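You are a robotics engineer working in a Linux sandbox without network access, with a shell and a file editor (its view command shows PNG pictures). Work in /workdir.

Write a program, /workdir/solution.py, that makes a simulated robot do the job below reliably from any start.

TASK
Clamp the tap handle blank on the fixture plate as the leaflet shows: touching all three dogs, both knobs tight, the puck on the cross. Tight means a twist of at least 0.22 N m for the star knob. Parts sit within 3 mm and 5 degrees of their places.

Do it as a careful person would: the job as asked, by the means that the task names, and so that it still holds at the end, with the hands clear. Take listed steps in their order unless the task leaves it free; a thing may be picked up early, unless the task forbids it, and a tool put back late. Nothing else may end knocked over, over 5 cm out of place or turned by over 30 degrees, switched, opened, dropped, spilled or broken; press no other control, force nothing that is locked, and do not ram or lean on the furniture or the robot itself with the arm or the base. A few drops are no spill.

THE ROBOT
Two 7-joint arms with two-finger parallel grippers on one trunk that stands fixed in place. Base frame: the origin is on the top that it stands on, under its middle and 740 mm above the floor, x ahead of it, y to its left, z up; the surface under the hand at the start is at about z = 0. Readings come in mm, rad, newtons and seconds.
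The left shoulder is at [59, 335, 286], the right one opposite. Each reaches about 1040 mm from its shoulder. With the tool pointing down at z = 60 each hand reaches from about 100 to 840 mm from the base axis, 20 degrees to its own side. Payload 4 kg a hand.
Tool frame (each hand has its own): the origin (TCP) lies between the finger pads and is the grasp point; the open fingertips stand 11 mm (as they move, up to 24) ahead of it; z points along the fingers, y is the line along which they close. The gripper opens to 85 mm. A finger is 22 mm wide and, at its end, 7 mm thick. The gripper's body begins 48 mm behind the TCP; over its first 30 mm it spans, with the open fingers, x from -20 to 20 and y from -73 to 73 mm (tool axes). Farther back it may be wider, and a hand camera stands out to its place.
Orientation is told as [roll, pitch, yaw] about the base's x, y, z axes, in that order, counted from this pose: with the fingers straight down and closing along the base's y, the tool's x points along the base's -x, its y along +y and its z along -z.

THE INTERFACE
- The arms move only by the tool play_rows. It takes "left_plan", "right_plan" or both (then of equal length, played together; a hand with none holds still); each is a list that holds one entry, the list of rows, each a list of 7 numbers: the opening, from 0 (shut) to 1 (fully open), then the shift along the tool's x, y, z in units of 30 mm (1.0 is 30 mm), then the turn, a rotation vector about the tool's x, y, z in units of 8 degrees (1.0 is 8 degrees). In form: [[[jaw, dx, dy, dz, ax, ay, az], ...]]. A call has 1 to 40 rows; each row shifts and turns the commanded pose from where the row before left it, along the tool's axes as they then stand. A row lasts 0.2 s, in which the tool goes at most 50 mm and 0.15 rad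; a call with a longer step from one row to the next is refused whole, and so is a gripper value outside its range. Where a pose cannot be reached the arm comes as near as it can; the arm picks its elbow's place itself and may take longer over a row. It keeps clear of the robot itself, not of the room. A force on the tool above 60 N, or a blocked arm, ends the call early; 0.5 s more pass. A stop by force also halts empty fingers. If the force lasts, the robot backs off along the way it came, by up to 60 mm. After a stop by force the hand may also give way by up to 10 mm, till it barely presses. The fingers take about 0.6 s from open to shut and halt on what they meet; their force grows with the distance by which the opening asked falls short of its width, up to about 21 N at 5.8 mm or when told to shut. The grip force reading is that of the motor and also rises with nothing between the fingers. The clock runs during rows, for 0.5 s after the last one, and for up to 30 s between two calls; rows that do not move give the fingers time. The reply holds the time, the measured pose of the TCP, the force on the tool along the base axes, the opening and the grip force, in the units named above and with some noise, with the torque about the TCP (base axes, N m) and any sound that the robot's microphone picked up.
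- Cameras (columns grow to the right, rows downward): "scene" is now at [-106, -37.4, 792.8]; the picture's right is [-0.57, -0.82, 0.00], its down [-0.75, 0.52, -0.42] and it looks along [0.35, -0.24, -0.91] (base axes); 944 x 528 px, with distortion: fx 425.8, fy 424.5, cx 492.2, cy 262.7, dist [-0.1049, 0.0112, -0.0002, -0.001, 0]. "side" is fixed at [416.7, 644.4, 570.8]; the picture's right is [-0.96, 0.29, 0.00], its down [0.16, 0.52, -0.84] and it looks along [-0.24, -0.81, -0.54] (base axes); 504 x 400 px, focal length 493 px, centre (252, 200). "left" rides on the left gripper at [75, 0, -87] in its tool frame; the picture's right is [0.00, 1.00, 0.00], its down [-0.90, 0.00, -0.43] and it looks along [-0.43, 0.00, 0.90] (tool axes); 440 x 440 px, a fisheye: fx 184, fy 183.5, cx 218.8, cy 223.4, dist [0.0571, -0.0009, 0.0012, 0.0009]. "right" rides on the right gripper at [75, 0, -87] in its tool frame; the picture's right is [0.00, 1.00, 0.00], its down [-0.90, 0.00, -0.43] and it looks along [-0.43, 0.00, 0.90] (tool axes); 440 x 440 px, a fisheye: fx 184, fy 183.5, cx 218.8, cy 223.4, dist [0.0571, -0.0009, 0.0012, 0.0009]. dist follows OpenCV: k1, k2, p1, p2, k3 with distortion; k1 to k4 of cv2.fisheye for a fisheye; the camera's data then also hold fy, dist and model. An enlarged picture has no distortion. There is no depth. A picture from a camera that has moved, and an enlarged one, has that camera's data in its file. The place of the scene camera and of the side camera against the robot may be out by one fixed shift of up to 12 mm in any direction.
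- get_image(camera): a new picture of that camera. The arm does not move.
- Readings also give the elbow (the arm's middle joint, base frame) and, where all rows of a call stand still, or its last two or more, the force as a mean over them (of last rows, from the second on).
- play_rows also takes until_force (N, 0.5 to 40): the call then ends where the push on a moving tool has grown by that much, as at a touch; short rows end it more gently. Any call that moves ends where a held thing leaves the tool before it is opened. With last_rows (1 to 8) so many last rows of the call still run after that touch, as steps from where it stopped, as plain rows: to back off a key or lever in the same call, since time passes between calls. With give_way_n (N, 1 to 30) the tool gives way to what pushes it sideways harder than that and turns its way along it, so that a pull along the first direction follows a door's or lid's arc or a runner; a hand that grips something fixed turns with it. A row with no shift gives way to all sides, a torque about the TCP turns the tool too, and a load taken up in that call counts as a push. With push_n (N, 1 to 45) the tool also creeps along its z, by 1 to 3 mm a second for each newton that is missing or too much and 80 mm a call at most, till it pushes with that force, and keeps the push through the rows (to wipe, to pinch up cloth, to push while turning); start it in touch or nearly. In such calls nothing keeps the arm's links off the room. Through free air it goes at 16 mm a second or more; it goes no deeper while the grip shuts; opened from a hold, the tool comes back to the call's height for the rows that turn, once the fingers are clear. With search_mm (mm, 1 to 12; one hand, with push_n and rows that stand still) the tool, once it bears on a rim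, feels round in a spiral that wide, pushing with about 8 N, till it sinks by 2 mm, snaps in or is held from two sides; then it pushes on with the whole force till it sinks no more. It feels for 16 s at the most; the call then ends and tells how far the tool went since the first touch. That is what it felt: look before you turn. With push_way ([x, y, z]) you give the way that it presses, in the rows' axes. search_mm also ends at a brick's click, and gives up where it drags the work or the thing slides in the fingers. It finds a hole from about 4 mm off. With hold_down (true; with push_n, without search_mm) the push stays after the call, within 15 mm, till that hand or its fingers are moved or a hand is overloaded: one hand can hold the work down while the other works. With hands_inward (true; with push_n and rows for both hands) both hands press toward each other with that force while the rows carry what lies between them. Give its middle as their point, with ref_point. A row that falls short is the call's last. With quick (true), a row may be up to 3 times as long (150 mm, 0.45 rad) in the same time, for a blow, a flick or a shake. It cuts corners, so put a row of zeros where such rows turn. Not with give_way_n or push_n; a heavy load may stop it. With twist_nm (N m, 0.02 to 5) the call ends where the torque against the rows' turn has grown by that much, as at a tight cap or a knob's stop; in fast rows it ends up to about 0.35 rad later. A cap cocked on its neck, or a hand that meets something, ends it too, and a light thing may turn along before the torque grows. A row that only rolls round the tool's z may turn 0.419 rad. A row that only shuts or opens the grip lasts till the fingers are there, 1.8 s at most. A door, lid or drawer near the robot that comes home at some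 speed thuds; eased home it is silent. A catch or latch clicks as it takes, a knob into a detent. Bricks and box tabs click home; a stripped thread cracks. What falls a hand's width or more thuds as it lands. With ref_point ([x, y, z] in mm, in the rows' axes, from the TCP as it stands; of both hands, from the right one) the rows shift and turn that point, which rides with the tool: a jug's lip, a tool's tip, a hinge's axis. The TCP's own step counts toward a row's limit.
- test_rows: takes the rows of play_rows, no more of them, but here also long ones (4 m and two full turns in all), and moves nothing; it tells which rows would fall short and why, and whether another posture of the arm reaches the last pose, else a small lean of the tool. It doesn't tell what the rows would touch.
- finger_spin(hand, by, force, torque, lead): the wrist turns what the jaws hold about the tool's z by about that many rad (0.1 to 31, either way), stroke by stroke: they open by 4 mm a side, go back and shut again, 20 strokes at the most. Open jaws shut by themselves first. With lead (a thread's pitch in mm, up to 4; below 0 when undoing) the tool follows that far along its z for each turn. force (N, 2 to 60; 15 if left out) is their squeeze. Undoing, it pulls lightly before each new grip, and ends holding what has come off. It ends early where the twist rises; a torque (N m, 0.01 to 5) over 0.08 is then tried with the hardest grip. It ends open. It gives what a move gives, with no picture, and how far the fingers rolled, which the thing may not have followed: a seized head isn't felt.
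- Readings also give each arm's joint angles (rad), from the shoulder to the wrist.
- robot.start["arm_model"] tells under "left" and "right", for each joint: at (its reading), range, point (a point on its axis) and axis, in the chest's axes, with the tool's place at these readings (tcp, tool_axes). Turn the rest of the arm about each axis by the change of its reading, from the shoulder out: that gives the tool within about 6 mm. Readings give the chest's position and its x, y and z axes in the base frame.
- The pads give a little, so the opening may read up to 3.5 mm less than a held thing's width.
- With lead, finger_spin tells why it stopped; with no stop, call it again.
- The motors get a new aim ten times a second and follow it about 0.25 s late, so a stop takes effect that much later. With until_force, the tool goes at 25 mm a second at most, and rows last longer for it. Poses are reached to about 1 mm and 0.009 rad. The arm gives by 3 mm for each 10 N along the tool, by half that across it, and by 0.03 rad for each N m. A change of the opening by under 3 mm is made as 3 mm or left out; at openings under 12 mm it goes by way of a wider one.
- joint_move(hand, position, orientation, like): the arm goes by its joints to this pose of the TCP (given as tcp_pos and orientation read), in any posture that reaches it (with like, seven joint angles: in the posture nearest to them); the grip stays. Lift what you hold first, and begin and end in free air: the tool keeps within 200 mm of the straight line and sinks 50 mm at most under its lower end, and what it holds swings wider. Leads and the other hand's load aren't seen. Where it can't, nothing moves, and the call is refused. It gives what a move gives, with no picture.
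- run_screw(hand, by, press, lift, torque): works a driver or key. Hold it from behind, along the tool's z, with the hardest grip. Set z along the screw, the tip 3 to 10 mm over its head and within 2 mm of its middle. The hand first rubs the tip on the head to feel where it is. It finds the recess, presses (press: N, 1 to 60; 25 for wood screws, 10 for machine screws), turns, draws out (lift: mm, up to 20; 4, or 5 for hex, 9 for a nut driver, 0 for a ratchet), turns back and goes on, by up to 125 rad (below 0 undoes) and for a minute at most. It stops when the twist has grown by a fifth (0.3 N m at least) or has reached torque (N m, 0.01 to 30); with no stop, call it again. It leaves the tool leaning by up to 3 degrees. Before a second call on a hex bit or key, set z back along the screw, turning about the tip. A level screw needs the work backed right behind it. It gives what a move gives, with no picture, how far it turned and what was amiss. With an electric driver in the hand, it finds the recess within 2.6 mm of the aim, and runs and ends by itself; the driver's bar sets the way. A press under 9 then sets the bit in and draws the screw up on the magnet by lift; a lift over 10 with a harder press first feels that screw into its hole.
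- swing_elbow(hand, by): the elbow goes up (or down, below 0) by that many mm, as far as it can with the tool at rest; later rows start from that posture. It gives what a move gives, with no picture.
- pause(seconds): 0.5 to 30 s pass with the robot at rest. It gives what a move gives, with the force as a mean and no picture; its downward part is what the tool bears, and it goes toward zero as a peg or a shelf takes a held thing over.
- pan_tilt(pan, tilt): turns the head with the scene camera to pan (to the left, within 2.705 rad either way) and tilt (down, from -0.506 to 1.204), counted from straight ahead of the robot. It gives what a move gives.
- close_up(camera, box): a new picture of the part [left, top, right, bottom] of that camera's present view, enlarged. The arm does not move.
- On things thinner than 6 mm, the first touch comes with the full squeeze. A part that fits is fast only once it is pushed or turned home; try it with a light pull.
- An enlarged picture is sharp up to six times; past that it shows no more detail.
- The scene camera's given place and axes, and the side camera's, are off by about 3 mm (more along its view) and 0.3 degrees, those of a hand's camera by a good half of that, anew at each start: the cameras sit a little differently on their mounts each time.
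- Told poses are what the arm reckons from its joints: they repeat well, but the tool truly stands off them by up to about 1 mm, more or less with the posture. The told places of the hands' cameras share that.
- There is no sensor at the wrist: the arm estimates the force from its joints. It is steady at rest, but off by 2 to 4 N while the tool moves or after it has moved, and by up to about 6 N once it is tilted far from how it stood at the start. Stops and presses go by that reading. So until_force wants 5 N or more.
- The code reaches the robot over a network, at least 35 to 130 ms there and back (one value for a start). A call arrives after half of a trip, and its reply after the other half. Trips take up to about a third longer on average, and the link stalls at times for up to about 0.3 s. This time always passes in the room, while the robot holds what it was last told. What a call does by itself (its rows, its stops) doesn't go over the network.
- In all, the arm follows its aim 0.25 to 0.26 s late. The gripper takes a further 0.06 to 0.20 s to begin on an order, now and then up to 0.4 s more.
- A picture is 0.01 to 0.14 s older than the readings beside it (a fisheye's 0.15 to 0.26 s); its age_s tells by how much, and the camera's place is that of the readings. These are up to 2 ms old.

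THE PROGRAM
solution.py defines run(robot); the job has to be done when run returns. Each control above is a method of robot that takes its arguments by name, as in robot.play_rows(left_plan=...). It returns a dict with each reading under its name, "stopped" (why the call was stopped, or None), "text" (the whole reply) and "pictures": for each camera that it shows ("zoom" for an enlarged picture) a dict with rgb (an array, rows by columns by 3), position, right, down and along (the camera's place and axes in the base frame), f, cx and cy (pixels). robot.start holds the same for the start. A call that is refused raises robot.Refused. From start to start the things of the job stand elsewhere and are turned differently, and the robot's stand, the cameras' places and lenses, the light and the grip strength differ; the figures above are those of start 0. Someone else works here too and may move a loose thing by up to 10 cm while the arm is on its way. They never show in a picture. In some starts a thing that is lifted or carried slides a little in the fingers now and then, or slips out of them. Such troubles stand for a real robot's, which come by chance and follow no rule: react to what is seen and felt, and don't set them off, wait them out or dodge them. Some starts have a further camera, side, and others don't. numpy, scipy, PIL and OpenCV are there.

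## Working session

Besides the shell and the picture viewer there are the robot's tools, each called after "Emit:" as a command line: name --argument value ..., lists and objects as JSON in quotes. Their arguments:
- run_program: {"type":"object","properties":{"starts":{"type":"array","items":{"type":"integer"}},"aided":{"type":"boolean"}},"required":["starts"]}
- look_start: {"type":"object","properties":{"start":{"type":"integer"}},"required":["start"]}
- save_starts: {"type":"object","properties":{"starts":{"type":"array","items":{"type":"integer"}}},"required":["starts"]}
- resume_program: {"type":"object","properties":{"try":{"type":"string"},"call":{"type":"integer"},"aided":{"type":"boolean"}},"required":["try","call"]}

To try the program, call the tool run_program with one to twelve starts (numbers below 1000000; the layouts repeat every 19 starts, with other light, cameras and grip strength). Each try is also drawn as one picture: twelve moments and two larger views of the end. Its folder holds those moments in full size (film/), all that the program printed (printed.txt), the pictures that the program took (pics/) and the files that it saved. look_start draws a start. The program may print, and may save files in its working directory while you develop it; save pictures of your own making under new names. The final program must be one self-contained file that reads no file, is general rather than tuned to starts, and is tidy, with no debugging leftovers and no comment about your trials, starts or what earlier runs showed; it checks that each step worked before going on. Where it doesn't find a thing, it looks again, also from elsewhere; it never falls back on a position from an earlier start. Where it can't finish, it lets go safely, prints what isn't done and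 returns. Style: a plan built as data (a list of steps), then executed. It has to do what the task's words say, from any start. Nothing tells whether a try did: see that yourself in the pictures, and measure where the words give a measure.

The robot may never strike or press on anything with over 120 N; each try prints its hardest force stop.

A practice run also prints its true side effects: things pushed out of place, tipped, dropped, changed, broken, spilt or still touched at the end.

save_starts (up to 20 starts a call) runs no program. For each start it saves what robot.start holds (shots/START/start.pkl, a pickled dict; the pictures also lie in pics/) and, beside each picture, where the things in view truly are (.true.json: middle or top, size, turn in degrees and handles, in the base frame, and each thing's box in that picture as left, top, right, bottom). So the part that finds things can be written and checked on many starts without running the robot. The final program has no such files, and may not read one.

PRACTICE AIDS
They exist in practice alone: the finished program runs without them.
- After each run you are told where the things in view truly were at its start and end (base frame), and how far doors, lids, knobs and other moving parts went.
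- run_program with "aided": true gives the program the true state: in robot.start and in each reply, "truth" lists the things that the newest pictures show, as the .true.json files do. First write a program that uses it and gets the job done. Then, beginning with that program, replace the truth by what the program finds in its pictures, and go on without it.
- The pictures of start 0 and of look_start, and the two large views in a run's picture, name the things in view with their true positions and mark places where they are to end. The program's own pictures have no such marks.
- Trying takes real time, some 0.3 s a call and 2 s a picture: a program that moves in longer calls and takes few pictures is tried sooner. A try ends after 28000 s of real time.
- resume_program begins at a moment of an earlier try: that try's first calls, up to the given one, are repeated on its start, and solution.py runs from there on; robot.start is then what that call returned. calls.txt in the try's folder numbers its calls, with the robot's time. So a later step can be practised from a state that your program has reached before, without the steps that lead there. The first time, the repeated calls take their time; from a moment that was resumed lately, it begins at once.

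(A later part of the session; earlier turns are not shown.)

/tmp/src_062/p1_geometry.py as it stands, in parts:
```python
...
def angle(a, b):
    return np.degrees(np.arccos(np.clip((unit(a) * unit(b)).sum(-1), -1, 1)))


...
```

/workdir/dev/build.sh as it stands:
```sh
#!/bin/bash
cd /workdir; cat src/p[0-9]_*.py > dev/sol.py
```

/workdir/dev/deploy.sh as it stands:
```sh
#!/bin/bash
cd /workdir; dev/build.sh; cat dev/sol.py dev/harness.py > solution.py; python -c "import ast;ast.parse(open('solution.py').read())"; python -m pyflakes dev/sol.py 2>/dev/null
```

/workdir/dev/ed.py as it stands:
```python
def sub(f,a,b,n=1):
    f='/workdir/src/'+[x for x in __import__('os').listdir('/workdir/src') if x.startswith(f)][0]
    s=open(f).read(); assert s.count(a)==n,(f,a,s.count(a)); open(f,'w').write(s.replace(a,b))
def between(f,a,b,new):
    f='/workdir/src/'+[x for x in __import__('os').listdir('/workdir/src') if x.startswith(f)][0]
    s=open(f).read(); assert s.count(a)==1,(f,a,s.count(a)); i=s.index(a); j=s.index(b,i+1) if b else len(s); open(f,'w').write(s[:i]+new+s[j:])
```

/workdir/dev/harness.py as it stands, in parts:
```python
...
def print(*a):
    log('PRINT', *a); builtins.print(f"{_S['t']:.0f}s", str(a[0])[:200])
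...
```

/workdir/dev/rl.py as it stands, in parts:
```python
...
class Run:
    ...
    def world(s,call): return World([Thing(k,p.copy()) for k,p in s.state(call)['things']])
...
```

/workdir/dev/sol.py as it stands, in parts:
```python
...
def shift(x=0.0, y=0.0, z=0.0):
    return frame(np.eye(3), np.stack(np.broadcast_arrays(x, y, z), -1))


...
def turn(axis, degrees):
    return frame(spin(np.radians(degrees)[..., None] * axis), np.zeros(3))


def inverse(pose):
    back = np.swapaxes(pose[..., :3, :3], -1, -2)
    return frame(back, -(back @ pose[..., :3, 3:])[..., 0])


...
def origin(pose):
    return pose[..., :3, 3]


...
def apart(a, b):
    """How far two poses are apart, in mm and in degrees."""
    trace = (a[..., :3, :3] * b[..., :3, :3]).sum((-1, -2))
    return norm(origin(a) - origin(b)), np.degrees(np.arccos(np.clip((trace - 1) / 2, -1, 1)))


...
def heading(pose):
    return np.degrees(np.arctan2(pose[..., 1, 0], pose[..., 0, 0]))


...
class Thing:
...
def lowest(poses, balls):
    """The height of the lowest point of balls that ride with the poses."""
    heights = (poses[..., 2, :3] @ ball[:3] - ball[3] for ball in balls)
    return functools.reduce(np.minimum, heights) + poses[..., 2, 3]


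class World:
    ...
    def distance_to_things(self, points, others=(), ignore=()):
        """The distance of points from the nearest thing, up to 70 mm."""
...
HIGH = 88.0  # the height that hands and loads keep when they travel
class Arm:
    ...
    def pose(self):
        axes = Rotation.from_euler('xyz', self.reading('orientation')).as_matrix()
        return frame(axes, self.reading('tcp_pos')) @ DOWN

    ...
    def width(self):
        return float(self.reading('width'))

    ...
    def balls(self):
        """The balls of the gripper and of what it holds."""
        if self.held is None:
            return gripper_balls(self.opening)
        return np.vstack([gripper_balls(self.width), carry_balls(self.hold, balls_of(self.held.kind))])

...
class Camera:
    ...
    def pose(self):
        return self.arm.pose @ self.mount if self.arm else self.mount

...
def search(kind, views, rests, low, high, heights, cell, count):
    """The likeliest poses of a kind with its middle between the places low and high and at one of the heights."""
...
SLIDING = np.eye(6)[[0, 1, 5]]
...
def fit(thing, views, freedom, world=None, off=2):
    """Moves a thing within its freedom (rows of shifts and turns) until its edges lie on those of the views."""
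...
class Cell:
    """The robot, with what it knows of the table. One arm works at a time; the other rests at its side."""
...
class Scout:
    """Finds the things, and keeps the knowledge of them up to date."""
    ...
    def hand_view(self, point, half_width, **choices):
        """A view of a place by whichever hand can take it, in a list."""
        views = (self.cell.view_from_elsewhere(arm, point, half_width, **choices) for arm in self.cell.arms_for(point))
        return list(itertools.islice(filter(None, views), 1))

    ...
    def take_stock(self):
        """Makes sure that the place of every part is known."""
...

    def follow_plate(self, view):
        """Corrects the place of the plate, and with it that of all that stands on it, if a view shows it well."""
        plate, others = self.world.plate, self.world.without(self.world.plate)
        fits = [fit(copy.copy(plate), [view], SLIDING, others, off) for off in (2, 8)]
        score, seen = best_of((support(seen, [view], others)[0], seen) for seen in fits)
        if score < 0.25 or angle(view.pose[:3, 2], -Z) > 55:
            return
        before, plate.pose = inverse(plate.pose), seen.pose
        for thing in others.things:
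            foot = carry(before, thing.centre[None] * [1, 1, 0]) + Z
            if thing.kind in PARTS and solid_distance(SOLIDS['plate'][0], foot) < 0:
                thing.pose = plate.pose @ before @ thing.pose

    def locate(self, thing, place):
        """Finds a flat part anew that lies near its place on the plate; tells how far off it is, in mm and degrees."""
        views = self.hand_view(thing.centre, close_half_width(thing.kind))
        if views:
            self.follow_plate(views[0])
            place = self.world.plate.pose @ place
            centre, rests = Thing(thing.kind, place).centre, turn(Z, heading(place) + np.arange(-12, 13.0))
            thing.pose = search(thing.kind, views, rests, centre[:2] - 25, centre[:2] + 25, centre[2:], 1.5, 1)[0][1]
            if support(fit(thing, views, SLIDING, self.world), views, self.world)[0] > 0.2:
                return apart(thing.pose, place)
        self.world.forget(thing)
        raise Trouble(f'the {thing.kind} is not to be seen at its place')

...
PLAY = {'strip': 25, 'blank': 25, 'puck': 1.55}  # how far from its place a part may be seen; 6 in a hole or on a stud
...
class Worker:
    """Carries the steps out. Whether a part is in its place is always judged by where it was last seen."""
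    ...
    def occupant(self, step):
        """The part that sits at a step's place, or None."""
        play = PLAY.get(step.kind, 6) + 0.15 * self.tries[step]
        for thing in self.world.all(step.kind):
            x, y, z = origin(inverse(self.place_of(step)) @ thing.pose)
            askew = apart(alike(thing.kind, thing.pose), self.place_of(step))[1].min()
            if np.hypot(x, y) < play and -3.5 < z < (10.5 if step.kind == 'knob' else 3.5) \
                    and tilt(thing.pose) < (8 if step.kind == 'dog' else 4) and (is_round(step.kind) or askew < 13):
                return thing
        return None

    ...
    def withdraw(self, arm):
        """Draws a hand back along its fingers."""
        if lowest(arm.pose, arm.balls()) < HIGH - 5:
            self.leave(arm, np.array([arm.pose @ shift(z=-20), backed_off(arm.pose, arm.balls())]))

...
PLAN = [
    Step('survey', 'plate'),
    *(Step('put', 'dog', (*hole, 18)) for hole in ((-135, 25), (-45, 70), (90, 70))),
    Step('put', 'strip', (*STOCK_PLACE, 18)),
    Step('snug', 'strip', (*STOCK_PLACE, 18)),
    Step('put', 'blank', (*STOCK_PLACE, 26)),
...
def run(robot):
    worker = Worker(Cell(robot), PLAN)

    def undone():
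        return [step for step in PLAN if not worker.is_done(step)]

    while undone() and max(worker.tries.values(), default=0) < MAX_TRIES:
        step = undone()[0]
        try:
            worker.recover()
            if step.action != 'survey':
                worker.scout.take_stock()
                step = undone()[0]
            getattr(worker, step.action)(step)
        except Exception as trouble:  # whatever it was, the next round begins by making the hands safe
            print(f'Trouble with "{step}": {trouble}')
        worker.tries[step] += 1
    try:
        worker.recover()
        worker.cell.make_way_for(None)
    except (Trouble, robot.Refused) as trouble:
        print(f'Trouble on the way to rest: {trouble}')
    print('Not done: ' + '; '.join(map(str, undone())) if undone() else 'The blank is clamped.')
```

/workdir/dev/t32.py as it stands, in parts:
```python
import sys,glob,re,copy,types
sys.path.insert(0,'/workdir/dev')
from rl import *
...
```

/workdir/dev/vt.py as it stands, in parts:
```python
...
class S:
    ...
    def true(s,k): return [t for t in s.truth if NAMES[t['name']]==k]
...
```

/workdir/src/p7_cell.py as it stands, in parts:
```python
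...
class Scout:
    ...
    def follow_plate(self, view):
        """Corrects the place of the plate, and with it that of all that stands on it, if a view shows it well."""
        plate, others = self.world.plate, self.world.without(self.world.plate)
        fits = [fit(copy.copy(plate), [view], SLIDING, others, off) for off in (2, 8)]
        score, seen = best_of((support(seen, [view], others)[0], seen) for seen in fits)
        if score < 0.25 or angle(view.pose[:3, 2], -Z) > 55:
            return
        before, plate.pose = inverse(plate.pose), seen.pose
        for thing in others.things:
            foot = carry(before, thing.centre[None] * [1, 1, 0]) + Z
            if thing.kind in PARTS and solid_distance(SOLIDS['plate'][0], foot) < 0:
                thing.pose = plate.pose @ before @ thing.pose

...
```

View /workdir/runs/062_start216/film.png

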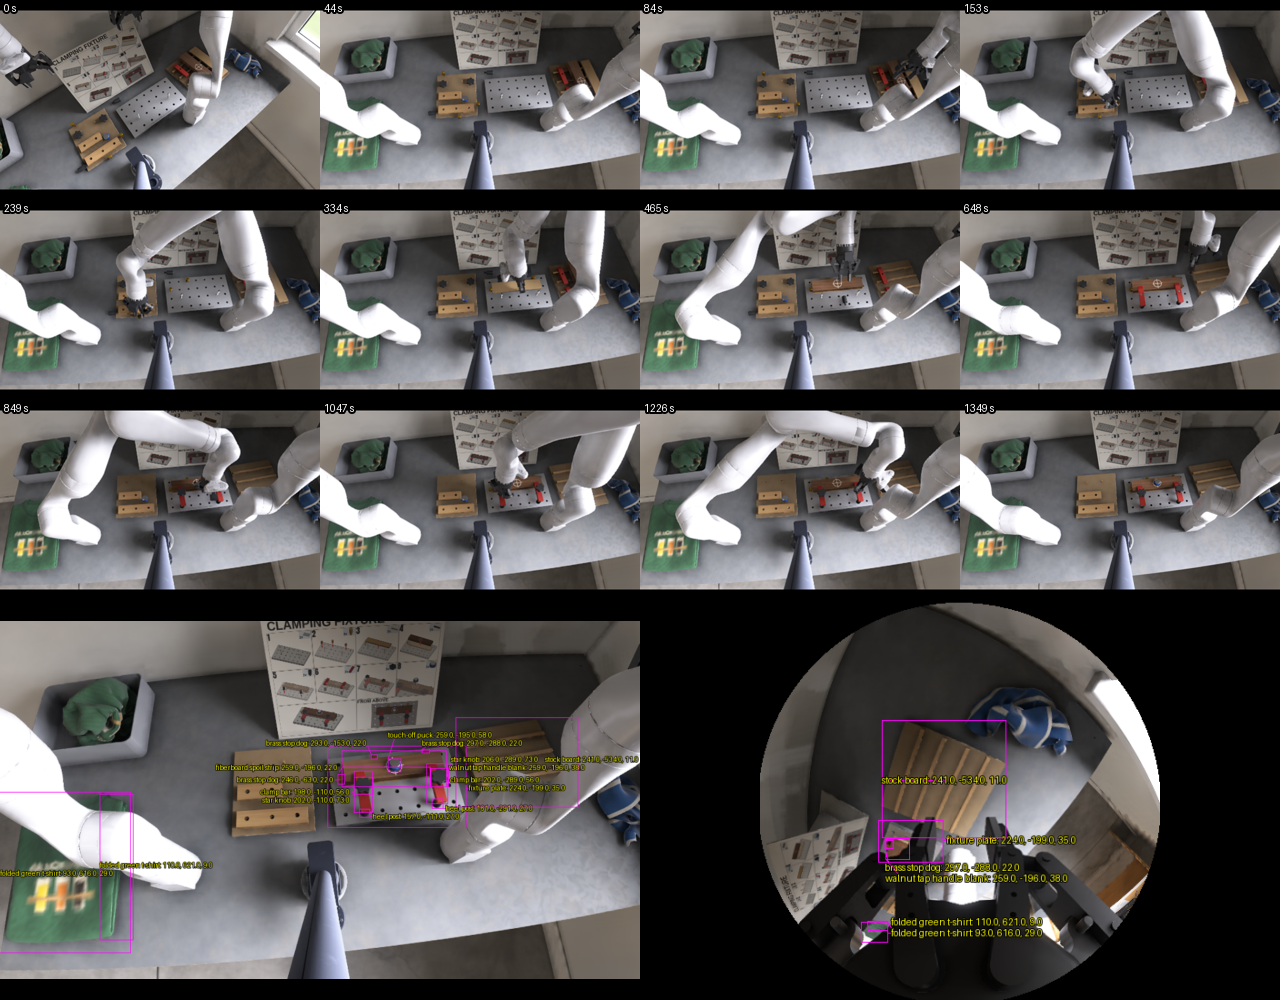

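```bash
cd /workdir; awk -F'[][]' '{split($2,a," "); if (a[1]>528 && a[1]<556) print}' runs/060_start206/log.txt | cut -c1-250; sed -n '/^def gripper_balls/,/^$/p;/column/p;/guard/p' src/p2*.py
```

```text
[ 528.9 c365]     L 12 jaw 0  -> [ 201.6 -291.3  124.3] [   0.    0. -150.] F [ 0.9 -0.5 -1. ] Tz -0.18 w 37.6 j [ 1.4  0.9  0.1  1.  -0.1  1.2 -1.8]  
[ 528.9 c366]    pic 103 {'camera': 'left', 'box': [149, 177, 289, 319]}
[ 528.9 c366]  HOLD knob shift [0. 0. 0.] turn [0. 0. 0.] | old err [-0.2  0.8 -1. ] trueT3 yaw-150.0 | new err [-0.2  0.8 -1. ] trueT3 yaw-150.0 sup 0.48 0.53 pic 103
[ 528.9 c367]    pic 104 {'camera': 'left', 'box': [116, 124, 321, 330]}
[ 528.9 c367]  PLATE [0.76, 0.76] elev 64 moved [-0.9  0.7] err [ 0.5  0.5 -0. ] trueT0 yaw-90.0
[ 530.2 c368]     L 2 jaw 0  -> [ 200.4 -289.3  124.2] [   0.    0. -150.] F [ 1.4  0.5 -0.7] Tz -0.19 w 37.6 j [ 1.4  0.9  0.1  1.  -0.1  1.2 -1.8]  
[ 531.5 c369]     L 4 jaw 0 {'until_force': 7.0} -> [ 200.7 -289.4  111.5] [   0.     0.  -149.9] F [ 1.6  1.1 -0.7] Tz 0.05 w 37.6 j [ 1.4  0.9  0.1  1.  -0.1  1.2 -1.8]  
[ 532.5 c370]     L 2 jaw 0  -> [ 199.9 -290.   110.5] [   0.    0. -150.] F [ 0.7  1.3 -1.4] Tz 0.07 w 37.6 j [ 1.4  0.9  0.1  1.  -0.1  1.2 -1.8]  
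[ 533.6 c371]     L 3 jaw 0 {'until_force': 6} -> [ 200.2 -289.5  106.1] [   0.2    0.  -150. ] F [ 0.8 -0.4 -1.3] Tz 0.15 w 37.6 j [ 1.4  0.9  0.1  1.  -0.1  1.2 -1.8] stopped in row 3 (left hand): the force on the tool changed by as much as was ask
[ 533.6 c371]  LOWER left 0.3 plate moved [-0.9  0.7] 0.01
[ 535.4 c372]     L 5 jaw 0  -> [ 200.1 -290.3  106. ] [  0.1   0.3 109.9] F [ 0.1 -0.5 -3.4] Tz 0.06 w 37.6 j [ 1.   1.2 -1.1  1.   1.   1.4 -0.6]  
[ 537.0 c373]     L 4 jaw 0 {'until_force': 9} -> [ 200.1 -290.3  106. ] [  0.1   0.2 109.8] F [ 0.4  2.1 -1.5] Tz 0.01 w 37.6 j [ 1.   1.2 -1.1  1.   1.   1.4 -0.6] stopped in row 4 (left hand): the force on the tool changed by as much as was asked;
[ 537.0 c373]  THREAD True err [-0.8 -0.6  0.7] trueT0 yaw110.0 plate[221,-200,35]y-90t0 dog[246,-65,22]y-123t0 dog[291,-290,22]y145t0 dog[291,-155,22]y29t0 strip[255,-198,22]y90t0 blank[255,-198,38]y90t0
[ 537.0 c373]  SEAT True knob err [-0.8 -0.6  0.7] trueT0 yaw110.0
[ 538.0 c374]     L 1 jaw 47  -> [ 200.2 -290.3  106.2] [  0.1   0.3 109.8] F [ 0.7  2.6 -0.3] Tz 0.04 w 46.4 j [ 1.   1.2 -1.1  1.   1.   1.4 -0.6]  
[ 538.0 c374]  INSPECT knob [ 200.2 -290.6   80.7] T0.0 h109.8 {'expected': np.True_}
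[ 544.4 c375]     L 29 jaw 47  -> [227.9 625.2 337.1] [   0.1    0.  -120.1] F [1.7 1.5 0.9] Tz -0.35 w 46.4 j [-1.8  0.1 -0.8  1.7  0.1  1.4 -0.1]  
[ 549.4 c376]     R 22 jaw 47  -> [ 242.  -262.1  188.3] [-14.2  -4.  -89.4] F [ 0.6 -0.4  2.8] Tz 0.05 w 46.4 j [ 0.8  0.1  0.5  2.2 -0.1  1.1  1.3]  
[ 549.4 c377]    pic 105 {'camera': 'right', 'box': [166, 183, 248, 264]}
[ 552.0 c378]     R 10 jaw 47  -> [ 242.2 -332.9  200.5] [  -3.8  -14.7 -149.7] F [-0.2  1.   2. ] Tz 0.14 w 46.4 j [0.7 0.  0.7 2.2 0.  1.1 0.5]  
[ 552.0 c379]    pic 106 {'camera': 'right', 'box': [138, 155, 221, 238]}
[ 552.0 c379]   identify 0.56 knob [ 205.1 -291.    80.3] T0.0 h38.8
[ 552.0 c379]   found knob [ 205.1 -291.    80.3] T0.0 h38.8 err [ 1.1 -1.   0.3] trueT0 yaw99.0 [0.17]
[ 552.0 c379] STEP snug the blank at (-2.4, 34.9) cpu 39
[ 552.0 c379]  HANDVIEW [ 255.1 -197.7   38. ] 139.98925736170204
[ 555.3 c380]     R 10 jaw 47  -> [ 291.2 -208.5  196.8] [ -0.1  -0.1 -89.7] F [ 0.1 -1.2  0.5] Tz 0.13 w 46.4 j [ 0.9  0.   0.4  2.2 -0.   0.9  1.1]  
[ 555.3 c381]    pic 107 {'camera': 'right', 'box': [113, 110, 286, 284]}
[ 555.3 c381]  PLATE [0.8, 0.8] elev 64 moved [ 3.5 -1. ] err [ 1.1 -0.5 -0. ] trueT0 yaw-89.0
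[ 555.3 c381]  LOCATE blank off [ 0.6 -3. ] 1.1 err [ 0.9 -0.3 -0. ] trueT0 yaw90.0 [0.8, 0.8, 0.21] pic 107
[ 555.3 c381]  SHOVE (24, -27.5) 90
    'column': [rod(94, 0, 345)],
    'guard': [rod(112, 0, 345)],  # the room that the robot keeps free round a column
    'guard': [rod(112, 0, 345)],  # the room that the robot keeps free round a column
def gripper_balls(opening):
    """Balls (x, y, z, radius) that fill the gripper, in the tool frame; the first eight are the fingertips' corners."""
    tip, half = fingertip(opening), opening / 2
    knuckle, crank = np.array([half + 21.5, tip - 55]), np.array([52.5 + opening / 14, -66 - opening / 4.5])
    finger = [(x, half + y, tip, 0) for x in (-11, 11) for y in (0, 7)]
    finger += [(x, half + 3.5, tip - z, 3.5) for x in (-7.5, 0, 7.5) for z in (3.5, 9, 15, 22, 29, 36)]
    finger += [(x, half + 7, tip - z, 6.5) for x in (-4.5, 4.5) for z in (13, 22, 31)]
    finger += [(0, half + 10, tip - 41, 11)]
    finger += [(x, half + 8, tip - 51, 9.5) for x in (-8, 8)]
    finger += [(x, *point, 10) for x in (-9.5, 9.5) for point in np.linspace(knuckle, crank, 4)]
    balls = [(x, side * y, z, radius) for x, y, z, radius in finger for side in (1, -1)]
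    balls += [(0, y, z, 21) for y in (-20, 0, 20) for z in (-68, -88)]
    balls += [(0, 0, -118, 40), (0, 0, -145, 40), (-38, 0, -98, 20), (-38, 0, -114, 20), (52, 0, -105, 18),
              (83, 0, -100, 24)]
    balls += [(57, y, -155, 27) for y in (-28, 0, 28)] + [(0, 0, z, 46) for z in (-185, -225, -265, -310)]
    return np.array(balls, float)
```

```bash
cd /workdir; sed -n '/^class World/,$p' src/p2*.py
```

```text
class World:
    """What is known to stand on the table. Beyond the area of the job the hands keep high."""

    def __init__(self, things=()):
        self.things = list(things)
        self.lost = []  # things that are no longer where they were last known to be
        self.area = None

    def all(self, kind):
        return [thing for thing in self.things if thing.kind == kind]

    @property
    def plate(self):
        return self.all('plate')[0]

    def add(self, thing):
        self.things.append(thing)
        if thing.kind != 'leaflet':
            places = carry(thing.pose, np.vstack(rims_of(SOLIDS[thing.kind][0])))[:, :2]
            corners = np.vstack([places - 100, places + 100, *(() if self.area is None else self.area)])
            self.area = corners.min(0), corners.max(0)

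    def forget(self, thing):
        self.things.remove(thing)
        self.lost.append(thing)

    def without(self, thing):
        return World(other for other in self.things if other is not thing)

    def missing(self, kind):
        return PARTS[kind] - len(self.all(kind))

    def distance_to_limits(self, points, floor):
        """The distance of points from a floor over the table and from the limits that the hands keep within."""
        x, y, z = np.moveaxis(points, -1, 0)
        if self.area is None:
            above = z - 270
        else:
            inside = np.minimum(points[..., :2] - self.area[0], self.area[1] - points[..., :2]).min(-1)
            above = np.minimum(z - floor, np.maximum(inside, z - 170))
        return np.minimum(above, np.minimum(640 - x, 830 - np.abs(y)))

    def distance_to_things(self, points, others=(), ignore=()):
        """The distance of points from the nearest thing, up to 70 mm."""
        flat = points.reshape(-1, 3)
        nearest = np.full(len(flat), 70.0)
        bounds = flat[:, :2].min(0), flat[:, :2].max(0)
        for thing in [*self.things, *others]:
            place = origin(thing.pose)[:2]
            if thing in ignore or norm(place - np.clip(place, *bounds)) > EXTENT[thing.kind] + 70:
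                continue
            local = carry(inverse(thing.pose), flat)
            for solid in SOLIDS[thing.kind]:
                near = np.flatnonzero((np.abs(local[:, 0] - solid.x) < solid.half_x + 70)
                                      & (np.abs(local[:, 1] - solid.y) < solid.half_y + 70)
                                      & (local[:, 2] < solid.high + 70))
                nearest[near] = np.minimum(nearest[near], solid_distance(solid, local[near]))
        return nearest.reshape(points.shape[:-1])

    def distance(self, points, others=(), ignore=(), floor=0.0):
        return np.minimum(self.distance_to_limits(points, floor), self.distance_to_things(points, others, ignore))
```

```bash
cd /workdir; python - <<'E'
import sys; sys.path.insert(0,'/workdir/dev')
from ed import *
sub('p8', "play = PLAY.get(step.kind, 6) + 0.15 * self.tries[step]", "play = PLAY.get(step.kind, 6) + (0.15 * self.tries[step] if step.kind == 'puck' else 0)")
sub('p8', '''        """Draws a hand back along its fingers."""
        if lowest(arm.pose, arm.balls()) < HIGH - 5:
''', '''        """Draws a hand back along its fingers, if they are low or round something."""
        room = self.world.distance_to_things(origin(arm.pose @ shift(z=20)), self.world.lost)
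        if lowest(arm.pose, arm.balls()) < HIGH - 5 or room < 5:
''')
sub('p7', '''    def follow_plate(self, view):''', '''    def follow_plate(self, view, guesses=()):''')
sub('p7', '''fits = [fit(copy.copy(plate), [view], SLIDING, others, off) for off in (2, 8)]''', '''fits = [fit(copy.copy(guess), [view], SLIDING, others, off) for guess in (plate, *guesses) for off in (2, 8)]''')
sub('p7', '''    def locate(self, thing, place):''', '''    def check_plate(self):
        """Looks whether the plate has been moved, by up to a hand's width."""
        plate = self.world.plate
        place, rests = origin(plate.pose)[:2], turn(Z, heading(plate.pose) + np.arange(-30, 31, 2.0))
        for view in self.hand_view(plate.centre, 180):
            found = search('plate', [view], rests, place - 110, place + 110, [9], 3, 1)[:3]
            self.follow_plate(view, [Thing('plate', pose) for _, pose in found])

    def locate(self, thing, place):''')
sub('p9', '''    worker = Worker(Cell(robot), PLAN)
''', '''    worker, troubled = Worker(Cell(robot), PLAN), False
''')
sub('p9', '''            if step.action != 'survey':
                worker.scout.take_stock()
                step = undone()[0]
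            getattr(worker, step.action)(step)
''', '''            if step.action != 'survey':
                if troubled:
                    worker.scout.check_plate()
                worker.scout.take_stock()
                step = undone()[0]
            getattr(worker, step.action)(step)
            troubled = False
''')
sub('p9', '''            print(f'Trouble with "{step}": {trouble}')
''', '''            print(f'Trouble with "{step}": {trouble}')
            troubled = True
''')
E
bash dev/build.sh; awk 'length>120' dev/sol.py; cd dev; cat > t33.py <<'E'
import sys,glob,re,copy,types,time
sys.path.insert(0,'/workdir/dev')
from rl import *
rng=np.random.default_rng(0)
for run,start in (('060','206'),('060','209'),('043','135'),('040','105')):
    R=Run(run,start); ns=[]
    for i,l in enumerate(R.log):
        if re.search(r'LOCATE (blank|strip)',l): ns.append(int(l.split('pic')[-1]))
    for n in ns[::2]:
        v=R.view(n); out=[]
        for d in ((0,0,0),(45,0,0),(0,45,0),(60,-40,12),(-80,50,-20)):
            w=R.world(R.pics[n]['call']); true=w.plate.pose.copy()
            ch=true@shift(d[0],d[1])@turn(Z,float(d[2]))@inverse(true)
            for t in w.things:
                q=origin(inverse(true)@t.pose)
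                if abs(q[0])<160 and abs(q[1])<90: t.pose=ch@t.pose
            s=Scout(types.SimpleNamespace(world=w)); s.hand_view=lambda *a:[v]
            t0=time.time(); s.check_plate(); out.append(round(float(apart(w.plate.pose,true)[0]),1))
        print(run,start,n,out,round(time.time()-t0,1))
E
python t33.py
```

```text
060 206 59 [0.3, 0.3, 0.3, 0.3, 0.2] 0.4
060 206 69 [1.1, 1.2, 0.8, 1.2, 0.9] 0.4
060 206 107 [3.7, 3.7, 3.6, 3.7, 3.6] 0.5
060 206 128 [0.6, 0.7, 0.6, 0.6, 0.6] 0.5
060 209 59 [0.6, 0.8, 0.8, 0.7, 0.7] 0.4
060 209 69 [1.4, 1.3, 1.5, 1.4, 1.5] 0.4
060 209 112 [0.6, 0.6, 1.0, 0.5, 0.8] 0.5
060 209 131 [0.8, 1.0, 1.0, 0.7, 1.0] 0.4
043 135 31 [0.5, 0.6, 0.5, 0.6, 0.5] 0.5
040 105 59 [0.2, 0.4, 0.2, 0.3, 0.2] 0.4
040 105 71 [8.9, 9.0, 8.9, 9.0, 9.0] 0.3
040 105 82 [0.3, 0.3, 0.3, 0.3, 0.2] 0.3
040 105 130 [0.3, 0.3, 0.2, 0.3, 0.3] 0.4
```

```bash
cd /workdir; grep -nE "PLATE|STEP|PRINT|SHOVE|PINCH|LOCATE|SEAT" runs/040_start105/log.txt | awk -F: '{print}' | grep -B9 -A3 "pic 71$" | cut -c1-220; echo; grep -hE " PLATE " runs/04[0-3]*/log.txt runs/060*/log.txt | python -c "
import sys,re,numpy as np
d=[np.hypot(*map(float,re.search(r'moved \[(.*?)\]',l)[1].split())) for l in sys.stdin]; print(len(d),np.sort(d)[-12:].round(1))"
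```

```text
279:[ 278.7 c193]  PLATE [0.75, 0.75] elev 65 moved [-0.1 -0.4] err [-0.5  0.5 -0. ] trueT0 yaw170.0
280:[ 278.7 c193]  LOCATE strip off [0.4 0.1] 0.1 err [-0.8  0.7 -0. ] trueT0 yaw-10.0 [0.75, 0.75, 0.6] pic 63
281:[ 278.7 c193] STEP put the blank at (-2.4, 34.9) cpu 33
295:[ 292.8 c204]  PLATE [0.25, 0.28] elev 49 moved [ 8.4 -2.4] err [ 7.9 -1.9 -0. ] trueT0 yaw170.0
301:[ 299.1 c208]  SEAT False blank err [-0.4  0.7 -1.7] trueT3 yaw-11.0
307:[ 301.6 c212]  PLATE [0.21, 0.24] elev 49 moved [0. 0.] err [ 7.9 -1.9 -0. ] trueT0 yaw170.0
314:[ 309.0 c217]  SEAT True blank err [-0.6  0.3 -1.5] trueT0 yaw-10.0
323:[ 315.8 c223] STEP snug the blank at (-2.4, 34.9) cpu 34
327:[ 317.5 c225]  PLATE [0.37, 0.37] elev 65 moved [2.2 0.4] err [10.1 -1.5 -0. ] trueT0 yaw170.0
328:[ 317.5 c225]  LOCATE blank off [17.5 -4.7] 0.0 err [-1.1  0.4 -0. ] trueT0 yaw-10.0 [0.37, 0.37, 0.61] pic 71
329:[ 317.5 c225]  SHOVE (24, -27.5) 90
332:[ 319.4 c227]  PLATE [0.43, 0.67] elev 61 moved [-11.    2.2] err [-0.9  0.7 -0. ] trueT0 yaw170.0
338:[ 327.7 c233]  SHOVED plate[265,-97,35]y170t0 dog[164,-150,22]y-14t1 dog[297,-174,22]y147t0 dog[394,-145,22]y90t0 strip[261,-132,22]y-10t0 blank[256,-131,38]y-10t0

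126 [ 1.5  1.7  1.8  2.   2.1  2.1  2.2  2.4  2.4  3.6  8.7 11.2]
```

```bash
cd /workdir; grep -hE " PLATE " runs/03[5-9]*/log.txt runs/04[0-3]*/log.txt runs/06[01]*/log.txt | python -c "
import sys,re,numpy as np
r=[]
for l in sys.stdin:
    s=max(eval(re.search(r'PLATE (\[.*?\])',l)[1])); d=np.hypot(*map(float,re.search(r'moved \[(.*?)\]',l)[1].split())); m=re.search(r'err \[(.*?)\]',l)
    e=np.hypot(*list(map(float,m[1].split()))[:2]) if m else -1
    r.append((s,d,e))
r=np.array(r); print(len(r),np.percentile(r[:,0],[1,5,25,50]))
print(r[(r[:,0]<0.45)|(r[:,1]>3)].round(2).tolist())"
python - <<'E'
import sys; sys.path.insert(0,'/workdir/dev')
from ed import *
sub('p7', '''        if score < 0.25 or angle(view.pose[:3, 2], -Z) > 55:
''', '''        needed = min(0.25 + 0.04 * apart(seen.pose, plate.pose)[0], 0.45)  # the more, the larger the correction
        if score < needed or angle(view.pose[:3, 2], -Z) > 55:
''')
E
bash dev/build.sh; cd dev; python t33.py | tr '\n' ';'
```

```text
454 [0.2753 0.52   0.65   0.73  ]
[[0.29, 4.51, 3.82], [0.82, 4.51, 0.99], [0.26, 0.28, 0.8], [0.31, 0.64, 0.71], [0.29, 9.9, 9.23], [0.29, 1.39, 9.63], [0.37, 1.32, 10.89], [0.69, 10.94, 0.91], [0.26, 0.6, 0.72], [0.27, 0.51, 0.3], [0.28, 8.74, 8.13], [0.24, 0.0, 8.13], [0.37, 2.24, 10.21], [0.67, 11.22, 1.14], [0.27, 0.71, 2.01], [0.8, 3.64, 1.21]]
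060 206 59 [0.3, 0.3, 0.3, 0.3, 0.2] 0.4;060 206 69 [1.1, 1.2, 0.8, 1.2, 0.9] 0.4;060 206 107 [3.7, 3.7, 3.6, 3.7, 3.6] 0.4;060 206 128 [0.6, 0.7, 0.6, 0.6, 0.6] 0.4;060 209 59 [0.6, 0.8, 0.8, 0.7, 0.7] 0.3;060 209 69 [1.4, 1.3, 1.5, 1.4, 1.5] 0.3;060 209 112 [0.6, 0.6, 1.0, 0.5, 0.8] 0.4;060 209 131 [0.8, 1.0, 45.0, 72.1, 94.3] 0.4;043 135 31 [0.5, 0.6, 0.5, 0.6, 0.5] 0.5;040 105 59 [0.2, 0.4, 0.2, 0.3, 0.2] 0.4;040 105 71 [8.9, 9.0, 8.9, 9.0, 9.0] 0.4;040 105 82 [0.3, 0.3, 0.3, 0.3, 0.2] 0.4;040 105 130 [0.3, 0.3, 45.0, 0.3, 94.3] 0.4;
```

```bash
cd /workdir; python - <<'E'
import sys; sys.path.insert(0,'/workdir/dev')
from ed import *
sub('p7', "min(0.25 + 0.04 * apart(seen.pose, plate.pose)[0], 0.45)", "min(0.25 + 0.04 * apart(seen.pose, plate.pose)[0], 0.36)")
E
bash dev/build.sh; cd dev; python t33.py | tr '\n' ';'; cd ..; bash dev/deploy.sh
```

```text
060 206 59 [0.3, 0.3, 0.3, 0.3, 0.2] 0.4;060 206 69 [1.1, 1.2, 0.8, 1.2, 0.9] 0.4;060 206 107 [3.7, 3.7, 3.6, 3.7, 3.6] 0.4;060 206 128 [0.6, 0.7, 0.6, 0.6, 0.6] 0.4;060 209 59 [0.6, 0.8, 0.8, 0.7, 0.7] 0.4;060 209 69 [1.4, 1.3, 1.5, 1.4, 1.5] 0.4;060 209 112 [0.6, 0.6, 1.0, 0.5, 0.8] 0.4;060 209 131 [0.8, 1.0, 1.0, 0.7, 1.0] 0.4;043 135 31 [0.5, 0.6, 0.5, 0.6, 0.5] 0.5;040 105 59 [0.2, 0.4, 0.2, 0.3, 0.2] 0.4;040 105 71 [8.9, 9.0, 8.9, 9.0, 9.0] 0.4;040 105 82 [0.3, 0.3, 0.3, 0.3, 0.2] 0.4;040 105 130 [0.3, 0.3, 0.2, 0.3, 0.3] 0.4;
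```

Emit:
run_program --starts '[216,214]' --aided true

```text
start 216: the program ran to its end; ended at 1136 s after 650 calls; force stops 0; side effects: none; picture: runs/063_start216/film.png
truly, at the start (base frame, mm): fixture plate middle [220.0, -200.0, 35.0], turned -90.0 degrees; brass stop dog middle [123.0, 94.0, 18.0], turned 117.0 degrees; brass stop dog middle [177.0, 3.0, 18.0], turned 103.0 degrees; brass stop dog middle [358.0, 167.0, 30.0], turned 85.0 degrees; fiberboard spoil strip middle [249.0, -618.0, 26.0], turned 6.0 degrees; walnut tap handle blank middle [241.0, -532.0, 34.0], turned 6.0 degrees; touch-off puck middle [214.0, 65.0, 20.0], turned 107.0 degrees; heel post middle [156.0, 221.0, 15.0], turned 33.0 degrees; clamp bar middle [173.0, -460.0, 28.0], turned -84.0 degrees; heel post middle [353.0, -65.0, 11.0], turned 174.0 degrees; clamp bar middle [293.0, -448.0, 28.0], turned -84.0 degrees; star knob middle [300.0, 170.0, 24.0], turned -121.0 degrees; star knob middle [300.0, 31.0, 24.0], turned 109.0 degrees; fixture leaflet middle [486.0, -123.0, 133.0], turned -90.0 degrees; pin board middle [244.0, 108.0, 14.0], turned -91.0 degrees
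truly, at the end (base frame, mm): fixture plate middle [220.0, -200.0, 35.0], turned -90.0 degrees; brass stop dog middle [291.0, -290.0, 22.0], turned 136.0 degrees; brass stop dog middle [291.0, -155.0, 22.0], turned 135.0 degrees; brass stop dog middle [245.0, -64.0, 22.0], turned 56.0 degrees; fiberboard spoil strip middle [255.0, -197.0, 22.0], turned 90.0 degrees; walnut tap handle blank middle [255.0, -197.0, 38.0], turned 90.0 degrees; touch-off puck middle [256.0, -197.0, 58.0], turned 101.0 degrees; heel post middle [155.0, -290.0, 27.0], turned 94.0 degrees; clamp bar middle [197.0, -290.0, 56.0], turned -90.0 degrees; heel post middle [155.0, -110.0, 27.0], turned 34.0 degrees; clamp bar middle [195.0, -110.0, 56.0], turned -90.0 degrees; star knob middle [200.0, -290.0, 73.0], turned -68.0 degrees; star knob middle [200.0, -110.0, 73.0], turned 110.0 degrees; folded green t-shirt middle [93.0, 616.0, 29.0], turned -89.0 degrees; stock board middle [241.0, -534.0, 11.0], turned -84.0 degrees; folded green t-shirt middle [110.0, 621.0, 9.0], turned -91.0 degrees
1134s The blank is clamped.
sim 1134s real 2100s cpu 57s calls 650 pics 152 mem 294

start 214: the program ran to its end; ended at 1023 s after 607 calls; force stops 0; side effects: none; picture: runs/063_start214/film.png
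truly, at the start (base frame, mm): fixture plate middle [270.0, -150.0, 35.0], turned -90.0 degrees; brass stop dog middle [262.0, 41.0, 18.0], turned -121.0 degrees; brass stop dog middle [220.0, 258.0, 18.0], turned 22.0 degrees; brass stop dog middle [405.0, 9.0, 8.0], turned 1.0 degrees; fiberboard spoil strip middle [292.0, -557.0, 26.0], turned 0.0 degrees; walnut tap handle blank middle [292.0, -470.0, 34.0], turned 0.0 degrees; touch-off puck middle [314.0, 64.0, 20.0], turned 33.0 degrees; heel post middle [271.0, 262.0, 15.0], turned 178.0 degrees; clamp bar middle [231.0, -392.0, 28.0], turned -90.0 degrees; heel post middle [404.0, 103.0, 35.0], turned 166.0 degrees; clamp bar middle [351.0, -391.0, 28.0], turned -90.0 degrees; star knob middle [373.0, 228.0, 24.0], turned 27.0 degrees; star knob middle [386.0, 157.0, 24.0], turned -86.0 degrees; fixture leaflet middle [569.0, -278.0, 133.0], turned -93.0 degrees; pin board middle [290.0, 150.0, 14.0], turned -90.0 degrees
truly, at the end (base frame, mm): fixture plate middle [270.0, -150.0, 35.0], turned -90.0 degrees; brass stop dog middle [295.0, -14.0, 22.0], turned -146.0 degrees; brass stop dog middle [341.0, -105.0, 22.0], turned -14.0 degrees; brass stop dog middle [341.0, -240.0, 22.0], turned -13.0 degrees; fiberboard spoil strip middle [305.0, -147.0, 22.0], turned 90.0 degrees; walnut tap handle blank middle [305.0, -147.0, 38.0], turned 90.0 degrees; touch-off puck middle [306.0, -147.0, 58.0], turned 33.0 degrees; heel post middle [205.0, -240.0, 27.0], turned -128.0 degrees; clamp bar middle [246.0, -240.0, 56.0], turned -90.0 degrees; heel post middle [205.0, -60.0, 27.0], turned -104.0 degrees; clamp bar middle [247.0, -60.0, 56.0], turned -90.0 degrees; star knob middle [250.0, -240.0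, 73.0], turned 45.0 degrees; star knob middle [250.0, -60.0, 73.0], turned -76.0 degrees; folded green t-shirt middle [144.0, 666.0, 29.0], turned -89.0 degrees; folded green t-shirt middle [161.0, 671.0, 9.0], turned -91.0 degrees; blue towel middle [172.0, -747.0, 24.0], its own corners [[167.0, -692.0, 1.0], [44.0, -725.0, 15.0], [166.0, -795.0, 48.0], [298.0, -660.0, 1.0]], 22% lying open
1022s The blank is clamped.
sim 1022s real 1907s cpu 48s calls 607 pics 148 mem 221
```

```bash
cd /workdir; bash dev/build.sh; cp dev/sol.py solution.py; wc -l solution.py; awk 'length>120' solution.py | head; python -c "import ast;ast.parse(open('solution.py').read())"; python -m pyflakes solution.py 2>/dev/null | head; grep -n "print(" solution.py; cat dev/endchk.py
```

```text
2068 solution.py
731:    def footprint(self, nearest):
999:        low, high = view.footprint(sweep.nearest)
2060:            print(f'Trouble with "{step}": {trouble}')
2067:        print(f'Trouble on the way to rest: {trouble}')
2068:    print('Not done: ' + '; '.join(map(str, undone())) if undone() else 'The blank is clamped.')
import numpy as np,sys
def chk(name,plate,yaw,dogs,strip,blank,byaw,puck):
    a=np.radians(yaw); R=np.array([[np.cos(a),np.sin(a)],[-np.sin(a),np.cos(a)]])
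    D=np.array(dogs,float); L=(D-plate)@R.T
    N=np.array([min([(-135,25),(-45,70),(90,70)],key=lambda n:np.hypot(*(l-n))) for l in L],float)
    P=np.vstack([D,plate]); Q=np.vstack([N,[0,0]]); p=P-P.mean(0); q=Q-Q.mean(0)
    a=np.arctan2((q[:,0]*p[:,1]-q[:,1]*p[:,0]).sum(),(p*q).sum()); R=np.array([[np.cos(a),np.sin(a)],[-np.sin(a),np.cos(a)]]); o=P.mean(0)-Q.mean(0)@R
    f=lambda x:((np.array(x)-o)@R.T-[-2.4,34.9]).round(1)
    print(name,'strip',f(strip),'blank',f(blank),'dyaw',round((byaw-np.degrees(a)+90)%180-90,1),'puck-blank',round(np.hypot(*np.subtract(puck,blank)),1))
```

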